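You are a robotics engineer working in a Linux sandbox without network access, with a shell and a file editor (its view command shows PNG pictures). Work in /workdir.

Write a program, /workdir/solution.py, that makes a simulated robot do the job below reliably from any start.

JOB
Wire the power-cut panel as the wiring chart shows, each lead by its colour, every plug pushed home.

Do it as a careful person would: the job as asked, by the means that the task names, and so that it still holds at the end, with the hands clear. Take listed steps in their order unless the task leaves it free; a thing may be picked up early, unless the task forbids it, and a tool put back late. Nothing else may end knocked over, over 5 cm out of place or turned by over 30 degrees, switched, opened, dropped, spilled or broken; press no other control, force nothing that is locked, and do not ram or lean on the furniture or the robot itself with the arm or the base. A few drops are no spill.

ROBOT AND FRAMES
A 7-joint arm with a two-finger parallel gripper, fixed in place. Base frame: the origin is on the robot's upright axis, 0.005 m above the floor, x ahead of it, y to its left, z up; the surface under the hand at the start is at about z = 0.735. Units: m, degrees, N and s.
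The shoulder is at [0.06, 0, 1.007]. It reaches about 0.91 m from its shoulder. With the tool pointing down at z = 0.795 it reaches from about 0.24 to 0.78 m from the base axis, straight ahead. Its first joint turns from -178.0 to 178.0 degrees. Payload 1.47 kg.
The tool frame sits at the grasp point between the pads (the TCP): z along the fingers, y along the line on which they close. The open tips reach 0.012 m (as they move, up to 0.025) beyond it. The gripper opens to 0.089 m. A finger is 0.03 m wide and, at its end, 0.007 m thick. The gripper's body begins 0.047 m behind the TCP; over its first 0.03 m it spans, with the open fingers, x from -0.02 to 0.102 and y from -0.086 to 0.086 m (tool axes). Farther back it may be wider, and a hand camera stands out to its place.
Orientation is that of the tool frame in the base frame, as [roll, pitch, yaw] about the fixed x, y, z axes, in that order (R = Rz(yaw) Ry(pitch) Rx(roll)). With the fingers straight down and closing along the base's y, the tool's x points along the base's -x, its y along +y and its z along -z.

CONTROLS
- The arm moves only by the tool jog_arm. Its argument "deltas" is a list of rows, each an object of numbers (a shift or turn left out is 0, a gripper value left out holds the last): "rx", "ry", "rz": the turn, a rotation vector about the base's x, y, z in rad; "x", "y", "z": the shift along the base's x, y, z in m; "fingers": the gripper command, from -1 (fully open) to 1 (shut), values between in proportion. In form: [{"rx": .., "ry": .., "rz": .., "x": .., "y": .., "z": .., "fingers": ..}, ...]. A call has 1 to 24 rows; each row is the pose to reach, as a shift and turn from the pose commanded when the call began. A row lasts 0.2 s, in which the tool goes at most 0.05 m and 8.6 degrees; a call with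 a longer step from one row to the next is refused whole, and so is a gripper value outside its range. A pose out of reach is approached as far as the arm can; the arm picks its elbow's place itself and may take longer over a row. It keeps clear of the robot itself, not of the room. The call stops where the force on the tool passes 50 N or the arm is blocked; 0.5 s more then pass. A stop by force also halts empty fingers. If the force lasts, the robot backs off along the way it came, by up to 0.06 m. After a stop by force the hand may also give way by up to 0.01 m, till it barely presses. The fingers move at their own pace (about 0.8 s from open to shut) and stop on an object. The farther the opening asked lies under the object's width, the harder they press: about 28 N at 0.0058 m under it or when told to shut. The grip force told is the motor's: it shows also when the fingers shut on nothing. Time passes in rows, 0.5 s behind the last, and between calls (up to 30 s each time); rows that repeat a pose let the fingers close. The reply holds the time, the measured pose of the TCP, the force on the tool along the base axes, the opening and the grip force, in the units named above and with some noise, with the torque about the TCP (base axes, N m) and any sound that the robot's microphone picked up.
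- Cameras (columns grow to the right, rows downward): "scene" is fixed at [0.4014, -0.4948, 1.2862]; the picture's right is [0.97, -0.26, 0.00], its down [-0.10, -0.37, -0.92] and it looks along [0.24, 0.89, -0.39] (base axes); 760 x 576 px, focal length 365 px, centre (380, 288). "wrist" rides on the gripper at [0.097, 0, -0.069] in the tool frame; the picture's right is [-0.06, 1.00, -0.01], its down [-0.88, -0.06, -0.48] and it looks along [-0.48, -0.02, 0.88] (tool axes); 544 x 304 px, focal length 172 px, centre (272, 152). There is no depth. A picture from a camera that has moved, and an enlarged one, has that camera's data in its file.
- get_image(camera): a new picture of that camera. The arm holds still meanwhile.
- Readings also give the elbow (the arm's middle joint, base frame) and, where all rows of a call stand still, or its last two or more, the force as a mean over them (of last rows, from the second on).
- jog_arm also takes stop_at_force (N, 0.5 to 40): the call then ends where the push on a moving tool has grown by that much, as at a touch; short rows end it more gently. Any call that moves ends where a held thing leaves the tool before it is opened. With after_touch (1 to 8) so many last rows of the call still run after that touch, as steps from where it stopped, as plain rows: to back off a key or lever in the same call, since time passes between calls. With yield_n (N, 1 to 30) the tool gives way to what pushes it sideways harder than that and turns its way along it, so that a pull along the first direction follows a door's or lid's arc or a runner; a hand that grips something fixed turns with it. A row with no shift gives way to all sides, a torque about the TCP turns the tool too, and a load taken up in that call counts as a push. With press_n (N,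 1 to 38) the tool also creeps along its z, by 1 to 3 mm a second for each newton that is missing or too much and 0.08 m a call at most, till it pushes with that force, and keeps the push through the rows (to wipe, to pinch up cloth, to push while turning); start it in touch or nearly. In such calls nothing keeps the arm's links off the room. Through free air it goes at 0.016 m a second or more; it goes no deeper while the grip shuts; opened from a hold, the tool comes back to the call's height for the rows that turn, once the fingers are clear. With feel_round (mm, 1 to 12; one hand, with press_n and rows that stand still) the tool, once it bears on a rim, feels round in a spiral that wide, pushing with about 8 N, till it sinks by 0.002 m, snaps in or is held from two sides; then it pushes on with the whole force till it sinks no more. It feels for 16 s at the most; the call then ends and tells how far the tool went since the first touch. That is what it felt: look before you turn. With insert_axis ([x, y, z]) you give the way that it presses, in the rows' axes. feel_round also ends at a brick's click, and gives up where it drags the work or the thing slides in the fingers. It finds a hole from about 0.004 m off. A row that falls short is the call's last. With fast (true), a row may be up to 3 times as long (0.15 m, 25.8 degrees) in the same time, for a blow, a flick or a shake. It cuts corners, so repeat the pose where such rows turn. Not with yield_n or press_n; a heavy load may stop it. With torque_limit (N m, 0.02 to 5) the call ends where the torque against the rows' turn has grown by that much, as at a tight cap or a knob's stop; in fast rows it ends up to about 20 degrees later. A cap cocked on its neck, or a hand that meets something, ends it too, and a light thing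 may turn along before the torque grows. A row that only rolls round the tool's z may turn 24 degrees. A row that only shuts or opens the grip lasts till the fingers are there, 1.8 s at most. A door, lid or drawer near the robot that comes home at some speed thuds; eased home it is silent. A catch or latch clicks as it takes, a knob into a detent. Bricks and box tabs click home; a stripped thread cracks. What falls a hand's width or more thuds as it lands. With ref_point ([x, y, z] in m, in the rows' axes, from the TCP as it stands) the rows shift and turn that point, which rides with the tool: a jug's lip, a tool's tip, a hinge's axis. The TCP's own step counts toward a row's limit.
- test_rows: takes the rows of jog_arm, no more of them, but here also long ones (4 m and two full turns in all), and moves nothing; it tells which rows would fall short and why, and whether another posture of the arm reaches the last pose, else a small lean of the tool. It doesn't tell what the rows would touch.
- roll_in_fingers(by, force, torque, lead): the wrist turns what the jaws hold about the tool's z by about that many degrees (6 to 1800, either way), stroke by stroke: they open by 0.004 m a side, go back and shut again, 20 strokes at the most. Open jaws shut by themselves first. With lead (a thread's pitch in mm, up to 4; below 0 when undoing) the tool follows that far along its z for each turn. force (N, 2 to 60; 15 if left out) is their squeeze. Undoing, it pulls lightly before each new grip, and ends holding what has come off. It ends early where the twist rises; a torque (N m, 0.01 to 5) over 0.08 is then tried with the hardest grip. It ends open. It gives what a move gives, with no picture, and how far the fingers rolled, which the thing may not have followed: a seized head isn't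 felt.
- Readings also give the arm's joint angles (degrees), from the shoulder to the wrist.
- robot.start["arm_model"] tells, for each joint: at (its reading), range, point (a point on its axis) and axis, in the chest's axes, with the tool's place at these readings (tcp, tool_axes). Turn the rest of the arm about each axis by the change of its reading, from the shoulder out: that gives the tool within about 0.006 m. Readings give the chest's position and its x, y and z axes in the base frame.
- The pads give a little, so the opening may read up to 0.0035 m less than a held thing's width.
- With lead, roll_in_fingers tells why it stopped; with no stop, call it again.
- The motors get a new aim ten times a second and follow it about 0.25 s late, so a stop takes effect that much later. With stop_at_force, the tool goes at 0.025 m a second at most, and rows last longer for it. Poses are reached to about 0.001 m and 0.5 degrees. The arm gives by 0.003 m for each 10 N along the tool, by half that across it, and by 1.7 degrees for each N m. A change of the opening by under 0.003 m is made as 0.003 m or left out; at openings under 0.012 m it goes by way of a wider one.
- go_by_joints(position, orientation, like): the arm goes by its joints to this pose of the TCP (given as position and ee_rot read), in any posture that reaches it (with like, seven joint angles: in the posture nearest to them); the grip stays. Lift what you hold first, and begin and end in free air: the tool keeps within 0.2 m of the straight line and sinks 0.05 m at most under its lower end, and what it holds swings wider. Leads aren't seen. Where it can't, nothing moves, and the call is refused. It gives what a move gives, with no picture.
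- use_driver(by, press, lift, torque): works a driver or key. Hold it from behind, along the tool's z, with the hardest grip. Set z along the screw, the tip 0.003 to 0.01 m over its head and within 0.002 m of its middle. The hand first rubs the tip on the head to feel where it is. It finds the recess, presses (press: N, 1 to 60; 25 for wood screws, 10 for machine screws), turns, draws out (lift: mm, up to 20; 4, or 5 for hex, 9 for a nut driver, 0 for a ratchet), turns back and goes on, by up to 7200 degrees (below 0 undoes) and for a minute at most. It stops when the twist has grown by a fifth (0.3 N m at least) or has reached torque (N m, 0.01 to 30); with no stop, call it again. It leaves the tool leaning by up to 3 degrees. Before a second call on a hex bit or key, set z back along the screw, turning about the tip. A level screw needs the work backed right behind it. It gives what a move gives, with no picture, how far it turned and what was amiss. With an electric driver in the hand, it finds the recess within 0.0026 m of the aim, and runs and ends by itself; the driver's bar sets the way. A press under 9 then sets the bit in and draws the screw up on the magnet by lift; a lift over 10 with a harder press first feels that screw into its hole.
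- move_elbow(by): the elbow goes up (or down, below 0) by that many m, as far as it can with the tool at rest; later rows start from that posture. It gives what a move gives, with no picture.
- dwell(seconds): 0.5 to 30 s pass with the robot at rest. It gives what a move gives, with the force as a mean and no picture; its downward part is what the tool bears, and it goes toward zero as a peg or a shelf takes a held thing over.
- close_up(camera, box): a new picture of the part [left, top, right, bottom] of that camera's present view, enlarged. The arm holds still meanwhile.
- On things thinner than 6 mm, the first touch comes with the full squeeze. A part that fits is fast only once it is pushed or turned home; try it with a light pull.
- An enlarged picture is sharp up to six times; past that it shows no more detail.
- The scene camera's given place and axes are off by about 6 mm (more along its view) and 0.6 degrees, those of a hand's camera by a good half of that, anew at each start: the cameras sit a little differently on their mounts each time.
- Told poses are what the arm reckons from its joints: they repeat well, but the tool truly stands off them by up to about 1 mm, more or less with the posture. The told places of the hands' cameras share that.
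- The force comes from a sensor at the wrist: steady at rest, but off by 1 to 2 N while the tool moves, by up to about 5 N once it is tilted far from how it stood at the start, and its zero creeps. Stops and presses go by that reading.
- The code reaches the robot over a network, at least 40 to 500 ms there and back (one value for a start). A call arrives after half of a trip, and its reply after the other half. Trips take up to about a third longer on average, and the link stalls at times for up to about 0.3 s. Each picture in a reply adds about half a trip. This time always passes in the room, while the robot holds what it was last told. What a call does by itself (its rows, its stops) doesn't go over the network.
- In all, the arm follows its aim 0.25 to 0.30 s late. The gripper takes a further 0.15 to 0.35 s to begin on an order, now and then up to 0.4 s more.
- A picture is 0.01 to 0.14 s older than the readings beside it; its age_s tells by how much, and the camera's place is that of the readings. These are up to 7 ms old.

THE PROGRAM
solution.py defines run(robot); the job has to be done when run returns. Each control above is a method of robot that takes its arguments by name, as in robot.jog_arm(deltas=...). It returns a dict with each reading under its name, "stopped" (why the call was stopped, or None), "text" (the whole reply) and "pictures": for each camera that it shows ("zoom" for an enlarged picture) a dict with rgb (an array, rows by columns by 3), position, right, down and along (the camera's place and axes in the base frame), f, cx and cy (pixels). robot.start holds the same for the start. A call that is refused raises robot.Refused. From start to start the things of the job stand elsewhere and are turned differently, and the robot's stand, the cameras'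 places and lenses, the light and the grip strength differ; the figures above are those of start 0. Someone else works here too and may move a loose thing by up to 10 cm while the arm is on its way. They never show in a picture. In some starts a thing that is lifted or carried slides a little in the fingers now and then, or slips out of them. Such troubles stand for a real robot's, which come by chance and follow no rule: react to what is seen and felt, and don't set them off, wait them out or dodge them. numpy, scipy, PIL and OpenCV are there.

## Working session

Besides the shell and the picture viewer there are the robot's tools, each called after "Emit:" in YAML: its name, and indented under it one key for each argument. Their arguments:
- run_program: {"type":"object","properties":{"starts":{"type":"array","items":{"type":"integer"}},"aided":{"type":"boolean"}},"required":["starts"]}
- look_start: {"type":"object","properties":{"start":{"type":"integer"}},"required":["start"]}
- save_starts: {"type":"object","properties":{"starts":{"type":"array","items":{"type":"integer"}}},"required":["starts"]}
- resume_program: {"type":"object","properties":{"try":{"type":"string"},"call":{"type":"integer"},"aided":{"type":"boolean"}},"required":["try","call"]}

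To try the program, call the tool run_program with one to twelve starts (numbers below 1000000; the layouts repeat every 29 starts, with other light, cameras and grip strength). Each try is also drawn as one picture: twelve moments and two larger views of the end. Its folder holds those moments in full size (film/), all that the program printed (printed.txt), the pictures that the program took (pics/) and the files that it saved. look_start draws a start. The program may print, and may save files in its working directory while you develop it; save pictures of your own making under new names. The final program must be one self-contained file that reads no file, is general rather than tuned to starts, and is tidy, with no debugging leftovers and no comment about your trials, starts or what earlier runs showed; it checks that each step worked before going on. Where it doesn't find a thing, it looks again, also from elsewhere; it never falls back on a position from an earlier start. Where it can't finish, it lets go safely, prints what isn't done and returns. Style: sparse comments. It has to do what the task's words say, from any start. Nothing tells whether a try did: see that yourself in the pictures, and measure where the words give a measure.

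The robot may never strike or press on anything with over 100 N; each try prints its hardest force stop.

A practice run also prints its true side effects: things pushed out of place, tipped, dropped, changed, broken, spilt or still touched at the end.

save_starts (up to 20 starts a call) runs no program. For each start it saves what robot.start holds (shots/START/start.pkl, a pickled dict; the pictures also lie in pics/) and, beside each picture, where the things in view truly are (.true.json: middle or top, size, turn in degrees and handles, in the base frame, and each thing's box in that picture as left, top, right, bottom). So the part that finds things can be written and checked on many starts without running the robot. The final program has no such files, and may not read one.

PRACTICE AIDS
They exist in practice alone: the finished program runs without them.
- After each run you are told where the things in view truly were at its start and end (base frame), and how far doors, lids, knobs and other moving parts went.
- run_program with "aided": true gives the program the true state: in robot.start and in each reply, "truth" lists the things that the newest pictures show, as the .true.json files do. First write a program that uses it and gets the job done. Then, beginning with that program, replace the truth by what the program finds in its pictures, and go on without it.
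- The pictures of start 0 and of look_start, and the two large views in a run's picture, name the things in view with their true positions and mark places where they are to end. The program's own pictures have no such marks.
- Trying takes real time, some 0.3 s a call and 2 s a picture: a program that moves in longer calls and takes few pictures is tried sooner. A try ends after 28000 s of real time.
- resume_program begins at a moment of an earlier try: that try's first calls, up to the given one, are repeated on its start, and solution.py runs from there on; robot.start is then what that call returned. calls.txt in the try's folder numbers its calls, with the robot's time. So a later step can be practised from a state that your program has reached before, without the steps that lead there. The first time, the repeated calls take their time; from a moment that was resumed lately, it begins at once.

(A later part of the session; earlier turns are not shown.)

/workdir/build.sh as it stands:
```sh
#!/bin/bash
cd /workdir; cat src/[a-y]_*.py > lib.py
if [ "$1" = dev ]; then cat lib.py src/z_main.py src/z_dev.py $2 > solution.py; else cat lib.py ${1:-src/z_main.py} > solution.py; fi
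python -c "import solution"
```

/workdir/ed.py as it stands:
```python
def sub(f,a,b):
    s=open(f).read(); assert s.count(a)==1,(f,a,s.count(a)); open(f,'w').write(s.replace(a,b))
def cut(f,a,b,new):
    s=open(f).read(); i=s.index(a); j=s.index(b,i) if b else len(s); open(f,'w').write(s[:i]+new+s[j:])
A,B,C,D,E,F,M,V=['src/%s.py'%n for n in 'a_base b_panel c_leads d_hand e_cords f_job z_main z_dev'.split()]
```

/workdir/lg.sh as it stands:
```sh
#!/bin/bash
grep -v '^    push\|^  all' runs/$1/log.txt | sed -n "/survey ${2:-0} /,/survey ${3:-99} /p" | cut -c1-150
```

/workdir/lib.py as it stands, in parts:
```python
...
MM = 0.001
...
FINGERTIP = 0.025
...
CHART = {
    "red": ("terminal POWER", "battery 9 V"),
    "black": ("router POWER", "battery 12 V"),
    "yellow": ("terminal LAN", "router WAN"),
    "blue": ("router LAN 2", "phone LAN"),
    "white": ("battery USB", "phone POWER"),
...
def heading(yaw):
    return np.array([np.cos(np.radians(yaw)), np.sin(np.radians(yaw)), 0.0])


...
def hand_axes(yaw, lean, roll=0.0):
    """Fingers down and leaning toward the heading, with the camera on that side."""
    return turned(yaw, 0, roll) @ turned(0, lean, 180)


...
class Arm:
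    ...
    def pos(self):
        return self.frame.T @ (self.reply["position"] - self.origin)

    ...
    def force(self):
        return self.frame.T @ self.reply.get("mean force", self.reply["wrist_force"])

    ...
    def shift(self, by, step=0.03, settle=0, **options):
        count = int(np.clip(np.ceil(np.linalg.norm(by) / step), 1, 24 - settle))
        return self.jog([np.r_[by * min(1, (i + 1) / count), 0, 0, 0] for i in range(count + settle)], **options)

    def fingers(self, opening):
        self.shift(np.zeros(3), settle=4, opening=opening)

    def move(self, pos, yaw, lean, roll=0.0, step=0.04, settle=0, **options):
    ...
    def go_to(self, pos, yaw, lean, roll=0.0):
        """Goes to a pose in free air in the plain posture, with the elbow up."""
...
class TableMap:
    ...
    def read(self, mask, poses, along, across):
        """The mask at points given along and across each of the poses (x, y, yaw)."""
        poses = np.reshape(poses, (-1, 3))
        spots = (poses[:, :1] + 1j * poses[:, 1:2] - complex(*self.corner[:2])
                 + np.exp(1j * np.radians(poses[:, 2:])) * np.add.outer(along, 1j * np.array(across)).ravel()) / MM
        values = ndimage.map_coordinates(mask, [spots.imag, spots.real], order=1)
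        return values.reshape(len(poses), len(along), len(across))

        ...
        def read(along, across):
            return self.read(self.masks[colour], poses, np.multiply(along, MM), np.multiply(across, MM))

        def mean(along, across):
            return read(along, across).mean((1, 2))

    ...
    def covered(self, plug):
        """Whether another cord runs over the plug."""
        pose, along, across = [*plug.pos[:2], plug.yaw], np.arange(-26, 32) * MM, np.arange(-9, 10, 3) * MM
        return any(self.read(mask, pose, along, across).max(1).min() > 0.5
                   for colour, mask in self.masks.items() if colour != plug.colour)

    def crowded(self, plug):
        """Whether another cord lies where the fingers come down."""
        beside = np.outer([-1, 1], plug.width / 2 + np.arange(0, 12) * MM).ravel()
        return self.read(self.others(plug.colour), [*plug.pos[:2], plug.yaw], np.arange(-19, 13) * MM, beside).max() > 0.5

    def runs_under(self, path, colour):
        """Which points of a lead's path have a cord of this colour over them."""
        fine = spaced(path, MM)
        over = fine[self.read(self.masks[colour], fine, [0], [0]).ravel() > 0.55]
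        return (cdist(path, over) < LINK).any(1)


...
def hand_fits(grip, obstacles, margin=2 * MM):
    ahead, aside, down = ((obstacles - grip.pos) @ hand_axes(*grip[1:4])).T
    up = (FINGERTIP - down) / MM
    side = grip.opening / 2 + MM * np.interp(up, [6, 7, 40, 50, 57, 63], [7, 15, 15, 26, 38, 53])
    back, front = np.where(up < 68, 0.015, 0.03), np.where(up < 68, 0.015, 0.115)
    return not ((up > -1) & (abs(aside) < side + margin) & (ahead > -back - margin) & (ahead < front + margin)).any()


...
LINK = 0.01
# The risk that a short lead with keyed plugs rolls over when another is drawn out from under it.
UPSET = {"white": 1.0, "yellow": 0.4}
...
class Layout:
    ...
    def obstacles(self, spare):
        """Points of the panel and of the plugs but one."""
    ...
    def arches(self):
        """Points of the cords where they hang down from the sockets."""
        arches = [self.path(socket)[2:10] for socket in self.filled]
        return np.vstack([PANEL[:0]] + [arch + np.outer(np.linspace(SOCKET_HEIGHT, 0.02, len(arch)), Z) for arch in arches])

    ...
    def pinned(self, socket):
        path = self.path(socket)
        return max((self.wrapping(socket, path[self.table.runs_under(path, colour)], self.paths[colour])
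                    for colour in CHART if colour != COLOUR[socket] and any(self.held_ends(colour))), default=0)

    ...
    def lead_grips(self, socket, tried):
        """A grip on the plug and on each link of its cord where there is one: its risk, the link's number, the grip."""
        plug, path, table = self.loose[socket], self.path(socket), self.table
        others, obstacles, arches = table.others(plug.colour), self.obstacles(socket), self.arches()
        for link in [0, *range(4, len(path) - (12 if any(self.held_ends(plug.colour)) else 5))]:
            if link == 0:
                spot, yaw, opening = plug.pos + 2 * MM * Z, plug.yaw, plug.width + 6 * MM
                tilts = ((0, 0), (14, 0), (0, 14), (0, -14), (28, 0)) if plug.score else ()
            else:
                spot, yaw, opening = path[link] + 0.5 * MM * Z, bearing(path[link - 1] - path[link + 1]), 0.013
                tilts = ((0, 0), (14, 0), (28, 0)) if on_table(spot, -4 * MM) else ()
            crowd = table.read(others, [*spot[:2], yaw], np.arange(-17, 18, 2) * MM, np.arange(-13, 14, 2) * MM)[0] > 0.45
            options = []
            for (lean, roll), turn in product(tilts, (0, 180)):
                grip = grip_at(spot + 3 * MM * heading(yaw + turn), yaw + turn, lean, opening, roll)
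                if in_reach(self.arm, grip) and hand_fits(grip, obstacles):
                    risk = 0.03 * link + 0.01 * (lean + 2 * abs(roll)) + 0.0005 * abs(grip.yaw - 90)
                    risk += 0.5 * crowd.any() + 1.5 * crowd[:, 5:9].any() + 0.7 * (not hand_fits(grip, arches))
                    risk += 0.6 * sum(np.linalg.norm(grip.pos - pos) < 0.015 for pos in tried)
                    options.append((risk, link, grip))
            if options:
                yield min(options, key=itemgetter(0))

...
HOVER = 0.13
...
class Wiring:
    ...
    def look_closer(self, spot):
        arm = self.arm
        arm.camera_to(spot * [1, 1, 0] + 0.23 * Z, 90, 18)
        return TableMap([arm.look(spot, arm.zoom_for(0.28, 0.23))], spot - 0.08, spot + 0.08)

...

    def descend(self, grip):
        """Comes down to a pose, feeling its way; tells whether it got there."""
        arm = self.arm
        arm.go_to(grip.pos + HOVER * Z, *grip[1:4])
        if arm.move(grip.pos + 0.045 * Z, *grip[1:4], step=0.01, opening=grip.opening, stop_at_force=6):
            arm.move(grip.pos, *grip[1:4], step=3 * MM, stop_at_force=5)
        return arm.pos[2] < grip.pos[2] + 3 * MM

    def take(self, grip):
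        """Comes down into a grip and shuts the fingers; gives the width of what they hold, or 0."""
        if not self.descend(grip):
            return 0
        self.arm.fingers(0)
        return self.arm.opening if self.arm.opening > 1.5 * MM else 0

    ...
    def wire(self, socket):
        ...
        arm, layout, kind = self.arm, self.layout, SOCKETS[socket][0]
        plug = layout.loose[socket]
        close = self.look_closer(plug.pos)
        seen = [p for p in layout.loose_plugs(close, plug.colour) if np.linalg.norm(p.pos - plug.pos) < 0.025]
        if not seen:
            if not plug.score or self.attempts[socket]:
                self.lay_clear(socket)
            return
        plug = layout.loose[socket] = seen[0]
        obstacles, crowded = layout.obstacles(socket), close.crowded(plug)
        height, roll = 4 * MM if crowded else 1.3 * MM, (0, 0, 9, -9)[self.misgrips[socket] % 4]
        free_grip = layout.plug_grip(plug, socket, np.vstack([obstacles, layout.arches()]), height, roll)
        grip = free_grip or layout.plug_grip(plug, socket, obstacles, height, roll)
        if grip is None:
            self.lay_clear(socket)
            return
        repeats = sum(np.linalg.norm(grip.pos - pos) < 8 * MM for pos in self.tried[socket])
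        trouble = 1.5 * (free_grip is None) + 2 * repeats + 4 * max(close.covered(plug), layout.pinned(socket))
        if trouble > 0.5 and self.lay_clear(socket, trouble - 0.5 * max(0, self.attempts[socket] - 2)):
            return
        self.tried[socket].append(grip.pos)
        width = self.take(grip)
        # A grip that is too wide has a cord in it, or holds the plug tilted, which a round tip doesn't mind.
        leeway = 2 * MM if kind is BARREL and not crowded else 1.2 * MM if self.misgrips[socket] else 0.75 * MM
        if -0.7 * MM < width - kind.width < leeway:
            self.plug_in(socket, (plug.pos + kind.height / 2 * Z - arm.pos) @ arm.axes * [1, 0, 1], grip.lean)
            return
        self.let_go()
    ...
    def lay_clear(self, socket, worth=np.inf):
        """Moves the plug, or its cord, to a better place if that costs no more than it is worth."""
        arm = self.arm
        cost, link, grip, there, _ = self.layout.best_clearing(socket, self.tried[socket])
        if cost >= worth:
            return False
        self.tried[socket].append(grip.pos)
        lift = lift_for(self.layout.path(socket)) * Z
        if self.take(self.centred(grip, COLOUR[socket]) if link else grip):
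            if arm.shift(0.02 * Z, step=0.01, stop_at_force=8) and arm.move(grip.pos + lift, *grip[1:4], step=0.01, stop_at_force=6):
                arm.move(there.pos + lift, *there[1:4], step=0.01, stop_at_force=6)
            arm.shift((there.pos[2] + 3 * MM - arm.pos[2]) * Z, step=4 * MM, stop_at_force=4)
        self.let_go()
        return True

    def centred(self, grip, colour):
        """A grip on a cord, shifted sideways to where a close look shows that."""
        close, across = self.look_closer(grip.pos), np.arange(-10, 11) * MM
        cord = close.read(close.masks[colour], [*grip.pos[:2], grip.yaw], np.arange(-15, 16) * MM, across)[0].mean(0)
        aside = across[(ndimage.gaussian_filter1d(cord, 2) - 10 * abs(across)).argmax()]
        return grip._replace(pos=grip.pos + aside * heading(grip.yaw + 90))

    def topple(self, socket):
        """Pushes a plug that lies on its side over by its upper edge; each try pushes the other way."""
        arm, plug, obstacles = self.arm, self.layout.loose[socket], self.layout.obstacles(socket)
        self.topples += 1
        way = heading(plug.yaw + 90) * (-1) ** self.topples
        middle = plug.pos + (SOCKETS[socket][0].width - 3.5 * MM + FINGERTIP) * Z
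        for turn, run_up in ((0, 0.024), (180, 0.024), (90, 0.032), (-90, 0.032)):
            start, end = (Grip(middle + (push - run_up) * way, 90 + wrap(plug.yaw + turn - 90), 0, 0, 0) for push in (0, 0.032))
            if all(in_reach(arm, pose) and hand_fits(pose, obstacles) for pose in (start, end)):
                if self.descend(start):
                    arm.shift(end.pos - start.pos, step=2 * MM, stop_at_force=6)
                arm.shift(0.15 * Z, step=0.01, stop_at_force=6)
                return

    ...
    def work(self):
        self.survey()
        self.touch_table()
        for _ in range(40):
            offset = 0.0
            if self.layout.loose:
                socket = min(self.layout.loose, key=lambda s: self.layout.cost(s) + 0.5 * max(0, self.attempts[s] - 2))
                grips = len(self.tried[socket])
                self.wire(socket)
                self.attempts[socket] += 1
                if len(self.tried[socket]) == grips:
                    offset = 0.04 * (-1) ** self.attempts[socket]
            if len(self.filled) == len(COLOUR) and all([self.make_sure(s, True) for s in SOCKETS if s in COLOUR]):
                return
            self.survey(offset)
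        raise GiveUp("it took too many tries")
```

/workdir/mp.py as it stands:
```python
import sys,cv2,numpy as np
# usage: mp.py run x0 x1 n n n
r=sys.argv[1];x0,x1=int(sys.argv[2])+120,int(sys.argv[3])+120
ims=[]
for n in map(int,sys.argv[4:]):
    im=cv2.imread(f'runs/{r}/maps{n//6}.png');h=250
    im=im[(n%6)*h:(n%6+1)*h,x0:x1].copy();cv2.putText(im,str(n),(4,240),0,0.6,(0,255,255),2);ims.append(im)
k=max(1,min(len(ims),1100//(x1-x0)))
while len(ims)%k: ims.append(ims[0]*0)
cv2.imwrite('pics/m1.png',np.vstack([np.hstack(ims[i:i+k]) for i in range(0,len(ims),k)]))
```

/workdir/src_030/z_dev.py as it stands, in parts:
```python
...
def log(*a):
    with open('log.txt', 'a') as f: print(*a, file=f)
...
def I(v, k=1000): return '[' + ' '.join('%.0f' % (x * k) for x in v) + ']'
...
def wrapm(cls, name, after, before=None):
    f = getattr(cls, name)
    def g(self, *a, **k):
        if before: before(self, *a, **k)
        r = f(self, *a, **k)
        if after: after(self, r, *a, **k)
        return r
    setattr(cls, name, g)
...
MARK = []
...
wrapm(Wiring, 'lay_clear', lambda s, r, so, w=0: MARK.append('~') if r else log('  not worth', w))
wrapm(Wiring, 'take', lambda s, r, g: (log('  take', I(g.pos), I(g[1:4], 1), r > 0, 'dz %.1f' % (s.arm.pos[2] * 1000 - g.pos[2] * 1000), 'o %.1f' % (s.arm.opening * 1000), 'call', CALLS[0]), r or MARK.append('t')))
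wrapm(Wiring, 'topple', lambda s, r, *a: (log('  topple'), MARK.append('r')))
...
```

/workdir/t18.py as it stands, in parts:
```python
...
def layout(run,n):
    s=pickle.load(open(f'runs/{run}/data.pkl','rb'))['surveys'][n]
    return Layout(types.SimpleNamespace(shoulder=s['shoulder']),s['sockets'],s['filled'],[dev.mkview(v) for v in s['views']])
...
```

View /workdir/pics/m1.png

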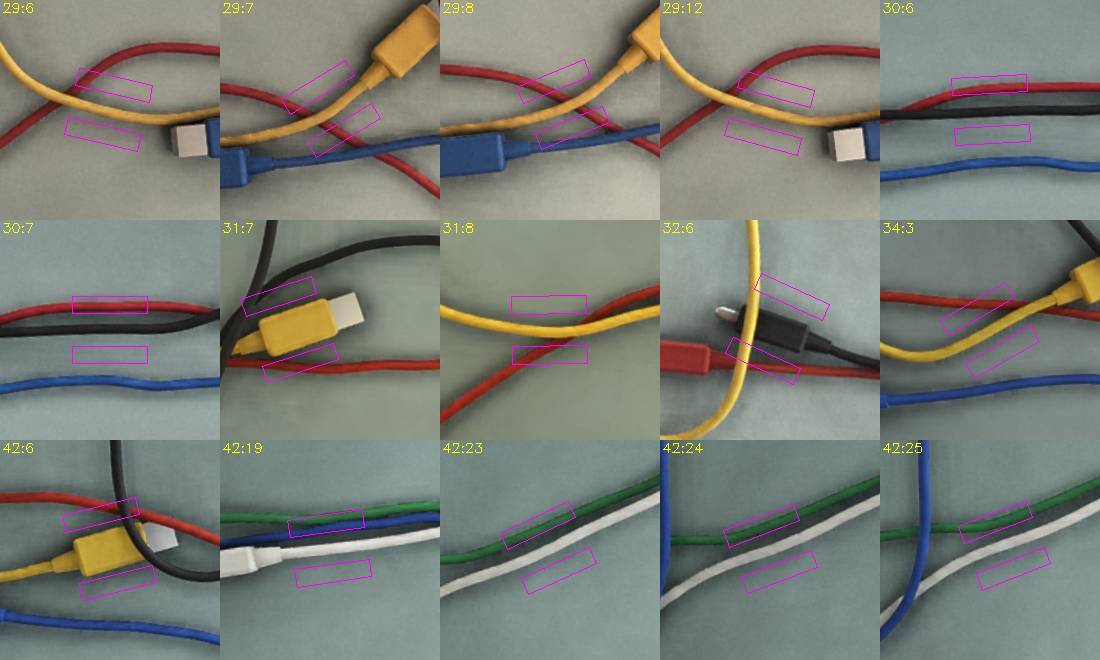

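```bash
cd /workdir && cat runs/030_start42/printed.txt; ./lg.sh 030_start42 8 15 | grep -v '^      '; ./lg.sh 030_start42 28 33 | grep -v '^      \|inspect'; python mp.py 030_start42 330 690 9 10 11 12 13 14 28 29 30
```

```text
All leads are wired as the chart shows, and every plug is home.
1 2 blaL~ 3 blaL~ 4 yelRt~ 5 6 whiL whiL~ 7 whiLr whiLr whiLr whiLr whiLr 8 whiLr whiLt~ whiLr 9 whiLr whiRt~ whiRt~ whiRt~ whiRt~ whiRt~ whiL~ 10 whiL~ 11
--- survey 8 call 253 yelR:1.2 whiL:0.4 whiR:0.3 bluL:0.9 greL:0.7 bluR
wire yelR yellow15(258,-161,1;0.67) 
  take [252 -161 31] [4 8 0] True dz 0.7 o 15.2 call 259
  press home 10 N lean 8.3
--- survey 9 call 282 whiL:0.4 whiR:0.3 bluL:1.2 greL:0.8 bluR
wire whiL white17(558,-85,188;0.90) 
  take [563 -84 31] [188 8 0] True dz 0.2 o 18.4 call 288
--- survey 10 call 299 whiL:0.4 whiR:0.3 bluL:1.2 greL:0.7 bluR
wire whiL white17(558,-84,188;0.90) 
  clear 1.7 link 4 to [629 -132 26] 8 plug [589 -136 0]
  take [599 -80 26] [8 0 0] True dz 2.0 o 3.2 call 307
--- survey 11 call 322 greL whiL whiR bluL:1.2 bluR
wire greL green12(446,-77,181;0.78) 
  take [452 -77 28] [181 8 0] True dz -0.2 o 12.0 call 328
  press home 17 N lean 7.8
--- survey 12 call 351 whiL whiR bluL:1.2 bluR
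wire whiL white12(586,-142,195;0.70) 
  take [591 -139 28] [194 8 0] True dz 0.4 o 9.9 call 357
  topple
--- survey 13 call 373 whiL:0.6 whiR bluL:1.2 bluR
wire whiL white12(583,-124,195;0.64) 
  take [587 -122 31] [195 8 0] True dz -0.0 o 9.9 call 379
  topple
--- survey 14 call 395 whiL:0.6 whiR bluL:1.2 bluR
wire whiL white12(582,-125,197;0.66) 
  clear 1.3 link 4 to [637 -138 26] 16 plug [598 -151 0]
  not worth 1.0
  take [586 -122 31] [199 8 0] True dz -0.0 o 9.9 call 401
  topple
--- survey 15 call 417 whiL:0.8 whiR bluL:1.2 bluR
--- survey 28 call 702 whiL:2.2 whiR:3.6
wire whiL white17(588,-168,226;0.75) 
  clear 1.9 link 0 to [684 -171 30] -24 plug [689 -167 0]
  take [584 -171 30] [46 14 0] True dz 0.0 o 18.4 call 708
--- survey 29 call 723 whiL:4.7 whiR:2.1
wire whiR white12(770,-66,-18;0.83) pinned 1.0
  clear 3.2 link 18 to [642 -181 26] 35 plug [788 -89 0]
  not worth 2.5
  take [757 -63 33] [-16 26 0] True dz 0.1 o 12.0 call 729
  press home 14 N lean 26.4
--- survey 30 call 752 whiL:5.5
wire whiL white17(649,-271,-90;0.00) 
  clear 4.8 link 9 to [692 -97 26] 144 plug [752 -161 0]
  take [641 -184 26] [109 0 0] True dz 0.5 o 3.5 call 760
--- survey 31 call 775 whiL:0.4
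wire whiL white17(674,-164,201;0.84) 
  take [680 -161 28] [204 8 0] True dz -0.2 o 16.8 call 781
  press home 24 N lean 8.2
```

View /workdir/pics/m1.png

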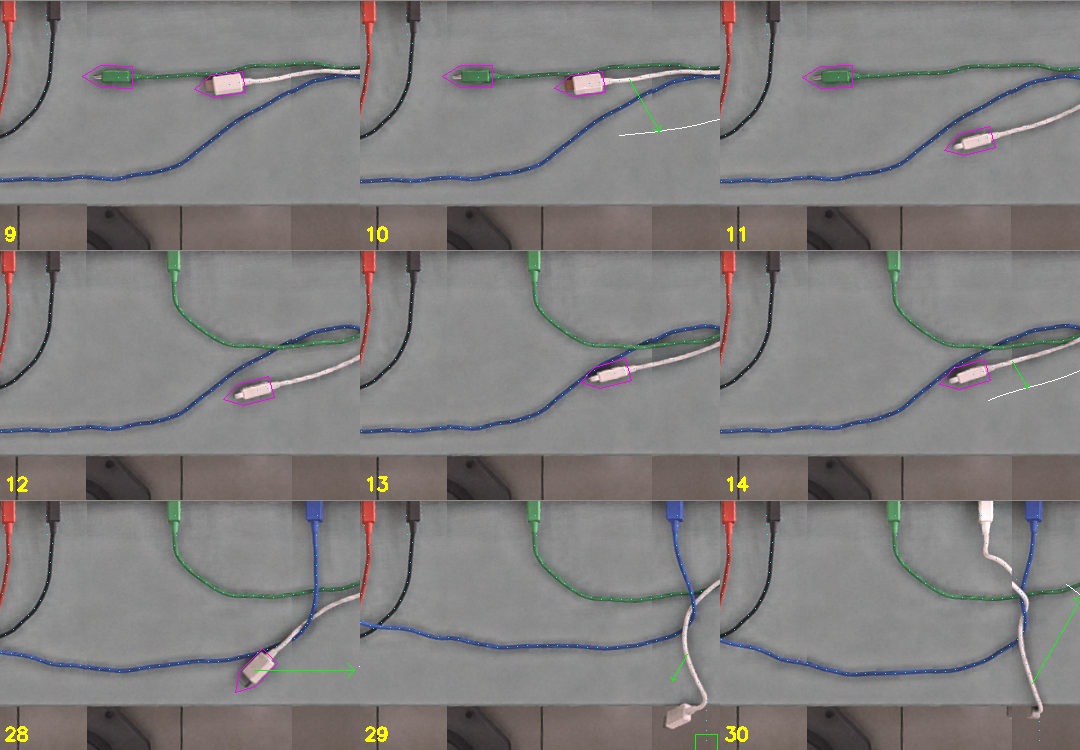

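```bash
cd /workdir && cat > p.py <<'EOF'
from ed import *
sub(C,'''    def crowded(self, plug):''','''    def overlaid(self, plug):
        """Whether another cord lies on the plug's body, where the fingers would trap it."""
        across = np.arange(MM - plug.width / 2, plug.width / 2 - MM / 2, MM)
        return any((self.read(mask, [*plug.pos[:2], plug.yaw], np.arange(-12, 13) * MM, across) > 0.5).sum() > 8
                   for colour, mask in self.masks.items() if colour != plug.colour)

    def room_beside(self, colour, spot, yaw):
        """How far aside of this cord the fingers can straddle it without meeting another; None if they can't."""
        others, along, across = self.others(colour), np.arange(-16, 17, 2) * MM, np.arange(-13, 14) * MM
        return next((aside for aside in MM * np.array([0, 2, -2, 4, -4])
                     if self.read(others, [*spot[:2], yaw], along, across + aside).max() < 0.5), None)

    def crowded(self, plug):''')
sub(E,'''        others, obstacles, arches = table.others(plug.colour), self.obstacles(socket), self.arches()
        for link''','''        obstacles, arches = self.obstacles(socket), self.arches()
        under = np.any([table.runs_under(path, colour) for colour in CHART if colour != plug.colour], 0)
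        for link''')
sub(E,'''(28, 0)) if plug.score else ()
''','''(28, 0)) if plug.score else ()
                hazard = 0.3 * table.crowded(plug) + 1.5 * table.overlaid(plug)
''')
cut(E,'''            crowd = table.read(others''','''            options = []''','''                hazard = 0.03 * link + UPSET.get(plug.colour, 0) + 1.5 * under[link - 1:link + 2].any()
                # Just behind its plug a cord stands clear of others that lie on the table.
                hazard += (0.5 if link == 4 else 1.3) * (table.room_beside(plug.colour, spot, yaw) is None)
''')
sub(E,'''risk = 0.03 * link + 0.01 * (lean + 2 * abs(roll)) + 0.0005 * abs(grip.yaw - 90)
                    risk += 0.5 * crowd.any() + 1.5 * crowd[:, 5:9].any() + 0.7 * (not hand_fits(grip, arches))
''','''risk = hazard + 0.01 * (lean + 2 * abs(roll)) + 0.0005 * abs(grip.yaw - 90)
                    risk += 0.7 * (not hand_fits(grip, arches))
''')
sub(E,"rolls over when another is drawn out from under it.","rolls over when its cord is taken, or another drawn out from under it.")
cut(F,'''    def descend(self, grip):''','''        self.arm.fingers(0)''','''    def descend(self, grip, leeway=3 * MM):
        """Feels its way down to a pose; tells whether the fingers stand there, or just above, bearing on nothing."""
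        arm = self.arm
        arm.go_to(grip.pos + HOVER * Z, *grip[1:4])
        if not arm.move(grip.pos + 0.045 * Z, *grip[1:4], step=0.01, settle=2, opening=grip.opening, stop_at_force=6):
            return False
        free = arm.force[2]
        arm.move(grip.pos, *grip[1:4], step=3 * MM, settle=2, stop_at_force=5)
        for _ in range(10):
            if arm.pos[2] > grip.pos[2] + leeway:
                break
            if arm.force[2] < free + 1.2:
                return True
            arm.shift(0.7 * MM * Z, settle=2)
        return False

    def take(self, grip, leeway=3 * MM):
        """Comes down into a grip and shuts the fingers; gives the width of what they hold, or 0."""
        if not self.descend(grip, leeway):
            return 0
''')
sub(F,'''        plug = layout.loose[socket] = seen[0]
''','''        plug = layout.loose[socket] = seen[0]._replace(score=0) if close.overlaid(seen[0]) else seen[0]
''')
sub(F,'''        trouble = 1.5 * (free_grip is None) + 2 * repeats + 4 * max(close.covered(plug), layout.pinned(socket))
''','''        trouble = 1.5 * (free_grip is None) + 2 * repeats
        trouble += 4 * max(close.covered(plug), layout.pinned(socket)) if plug.score else 9
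''')
sub(F,"if link else grip):","if link else grip, 5 * MM):")
cut(F,'''        close, across = self.look_closer(grip.pos)''','''    def topple''','''        close, across, left = self.look_closer(grip.pos), np.arange(-10, 11) * MM, heading(grip.yaw + 90)
        tips = grip.pos + FINGERTIP * hand_axes(*grip[1:4])[:, 2]
        cord = close.read(close.masks[colour], [*tips[:2], grip.yaw], np.arange(-15, 16) * MM, across)[0].mean(0)
        aside = across[(ndimage.gaussian_filter1d(cord, 2) - 10 * abs(across)).argmax()]
        aside += close.room_beside(colour, tips + aside * left, grip.yaw) or 0
        return grip._replace(pos=grip.pos + aside * left)

''')
sub(F,"range(40)","range(60)")
sub(V,"wrapm(Wiring, 'take', lambda s, r, g: (log('  take', I(g.pos), I(g[1:4], 1), r > 0, 'dz %.1f' % (s.arm.pos[2] * 1000 - g.pos[2] * 1000), 'o %.1f' % (s.arm.opening * 1000), 'call', CALLS[0]), r or MARK.append('t')))",
"""FORCES = []
wrapm(Wiring, 'take', lambda s, r, g, *a: (log('  take', I(g.pos), I(g[1:4], 1), r > 0, 'dz %.1f' % (s.arm.pos[2] * 1000 - g.pos[2] * 1000), 'o %.1f' % (s.arm.opening * 1000), 'call', CALLS[0]), log('    loads', *[f - FORCES[0] for f in FORCES[1:]]), r or MARK.append('t')))
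wrapm(Arm, 'go_to', lambda *a: FORCES.clear())
wrapm(Arm, 'jog', lambda s, *a, **k: FORCES.append(s.force))
wrapm(TableMap, 'overlaid', lambda s, r, p: r and len(s.points) < 200 and log('  overlaid'))""")
EOF
python p.py && ./build.sh dev && sed -i "s/grep -v '^    push/grep -v '^    loads\\\\|^    push/" lg.sh && cat t20.py && python t20.py 030_start42:10:whiL 030_start29:6:yelR 030_start29:7:yelR 030_start30:6:blaL 030_start30:10:redL 030_start31:8:yelR 030_start34:3:yelR 030_start42:23:whiR 030_start32:6:blaL
```

```text
from t18 import *
ims=[]
NAMES={short(s):s for s in COLOUR}
for a in sys.argv[1:]:
    r,n,so=a.split(':');so=NAMES[so]
    L=layout(r,int(n));t=time.time();m=L.best_clearing(so,[]);im=draw(L);link=m[1];m=m[:1]+m[2:]
    print(a,L.loose[so].score>0,'pinned %.1f'%L.pinned(so),'cost %.1f'%m[0],link,m[1] and (m[1].lean,m[1].roll,round(m[2].yaw-m[1].yaw)),'%.1fs'%(time.time()-t))
    if m[1]:
        cv2.polylines(im,[px(m[3])],False,(255,0,255),2);a,b=px(np.array([m[1].pos,m[2].pos]));cv2.arrowedLine(im,tuple(a.tolist()),tuple(b.tolist()),(255,255,255),1)
    x=int(np.clip(px(L.path(so))[10,0]-190,0,650));ims.append(im[:,x:x+380])
dev.save('m1',dev.grid(ims,3))
030_start42:10:whiL True pinned 0.0 cost 1.0 0 (0, 0, 0) 2.5s
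030_start29:6:yelR True pinned 0.0 cost 1.7 4 (0, 0, 35) 1.8s
030_start29:7:yelR True pinned 0.0 cost 1.7 4 (0, 0, 35) 1.6s
030_start30:6:blaL False pinned 1.0 cost 2.6 9 (0, 0, -35) 1.7s
030_start30:10:redL False pinned 0.0 cost 1.1 9 (14, 0, 0) 4.0s
030_start31:8:yelR False pinned 0.0 cost 2.4 17 (0, 0, -35) 1.2s
030_start34:3:yelR True pinned 0.0 cost 1.5 0 (0, 0, 0) 1.6s
030_start42:23:whiR True pinned 1.0 cost 2.8 4 (28, 0, 35) 2.6s
030_start32:6:blaL True pinned 1.0 cost 4.6 4 (0, 0, -70) 2.1s
```

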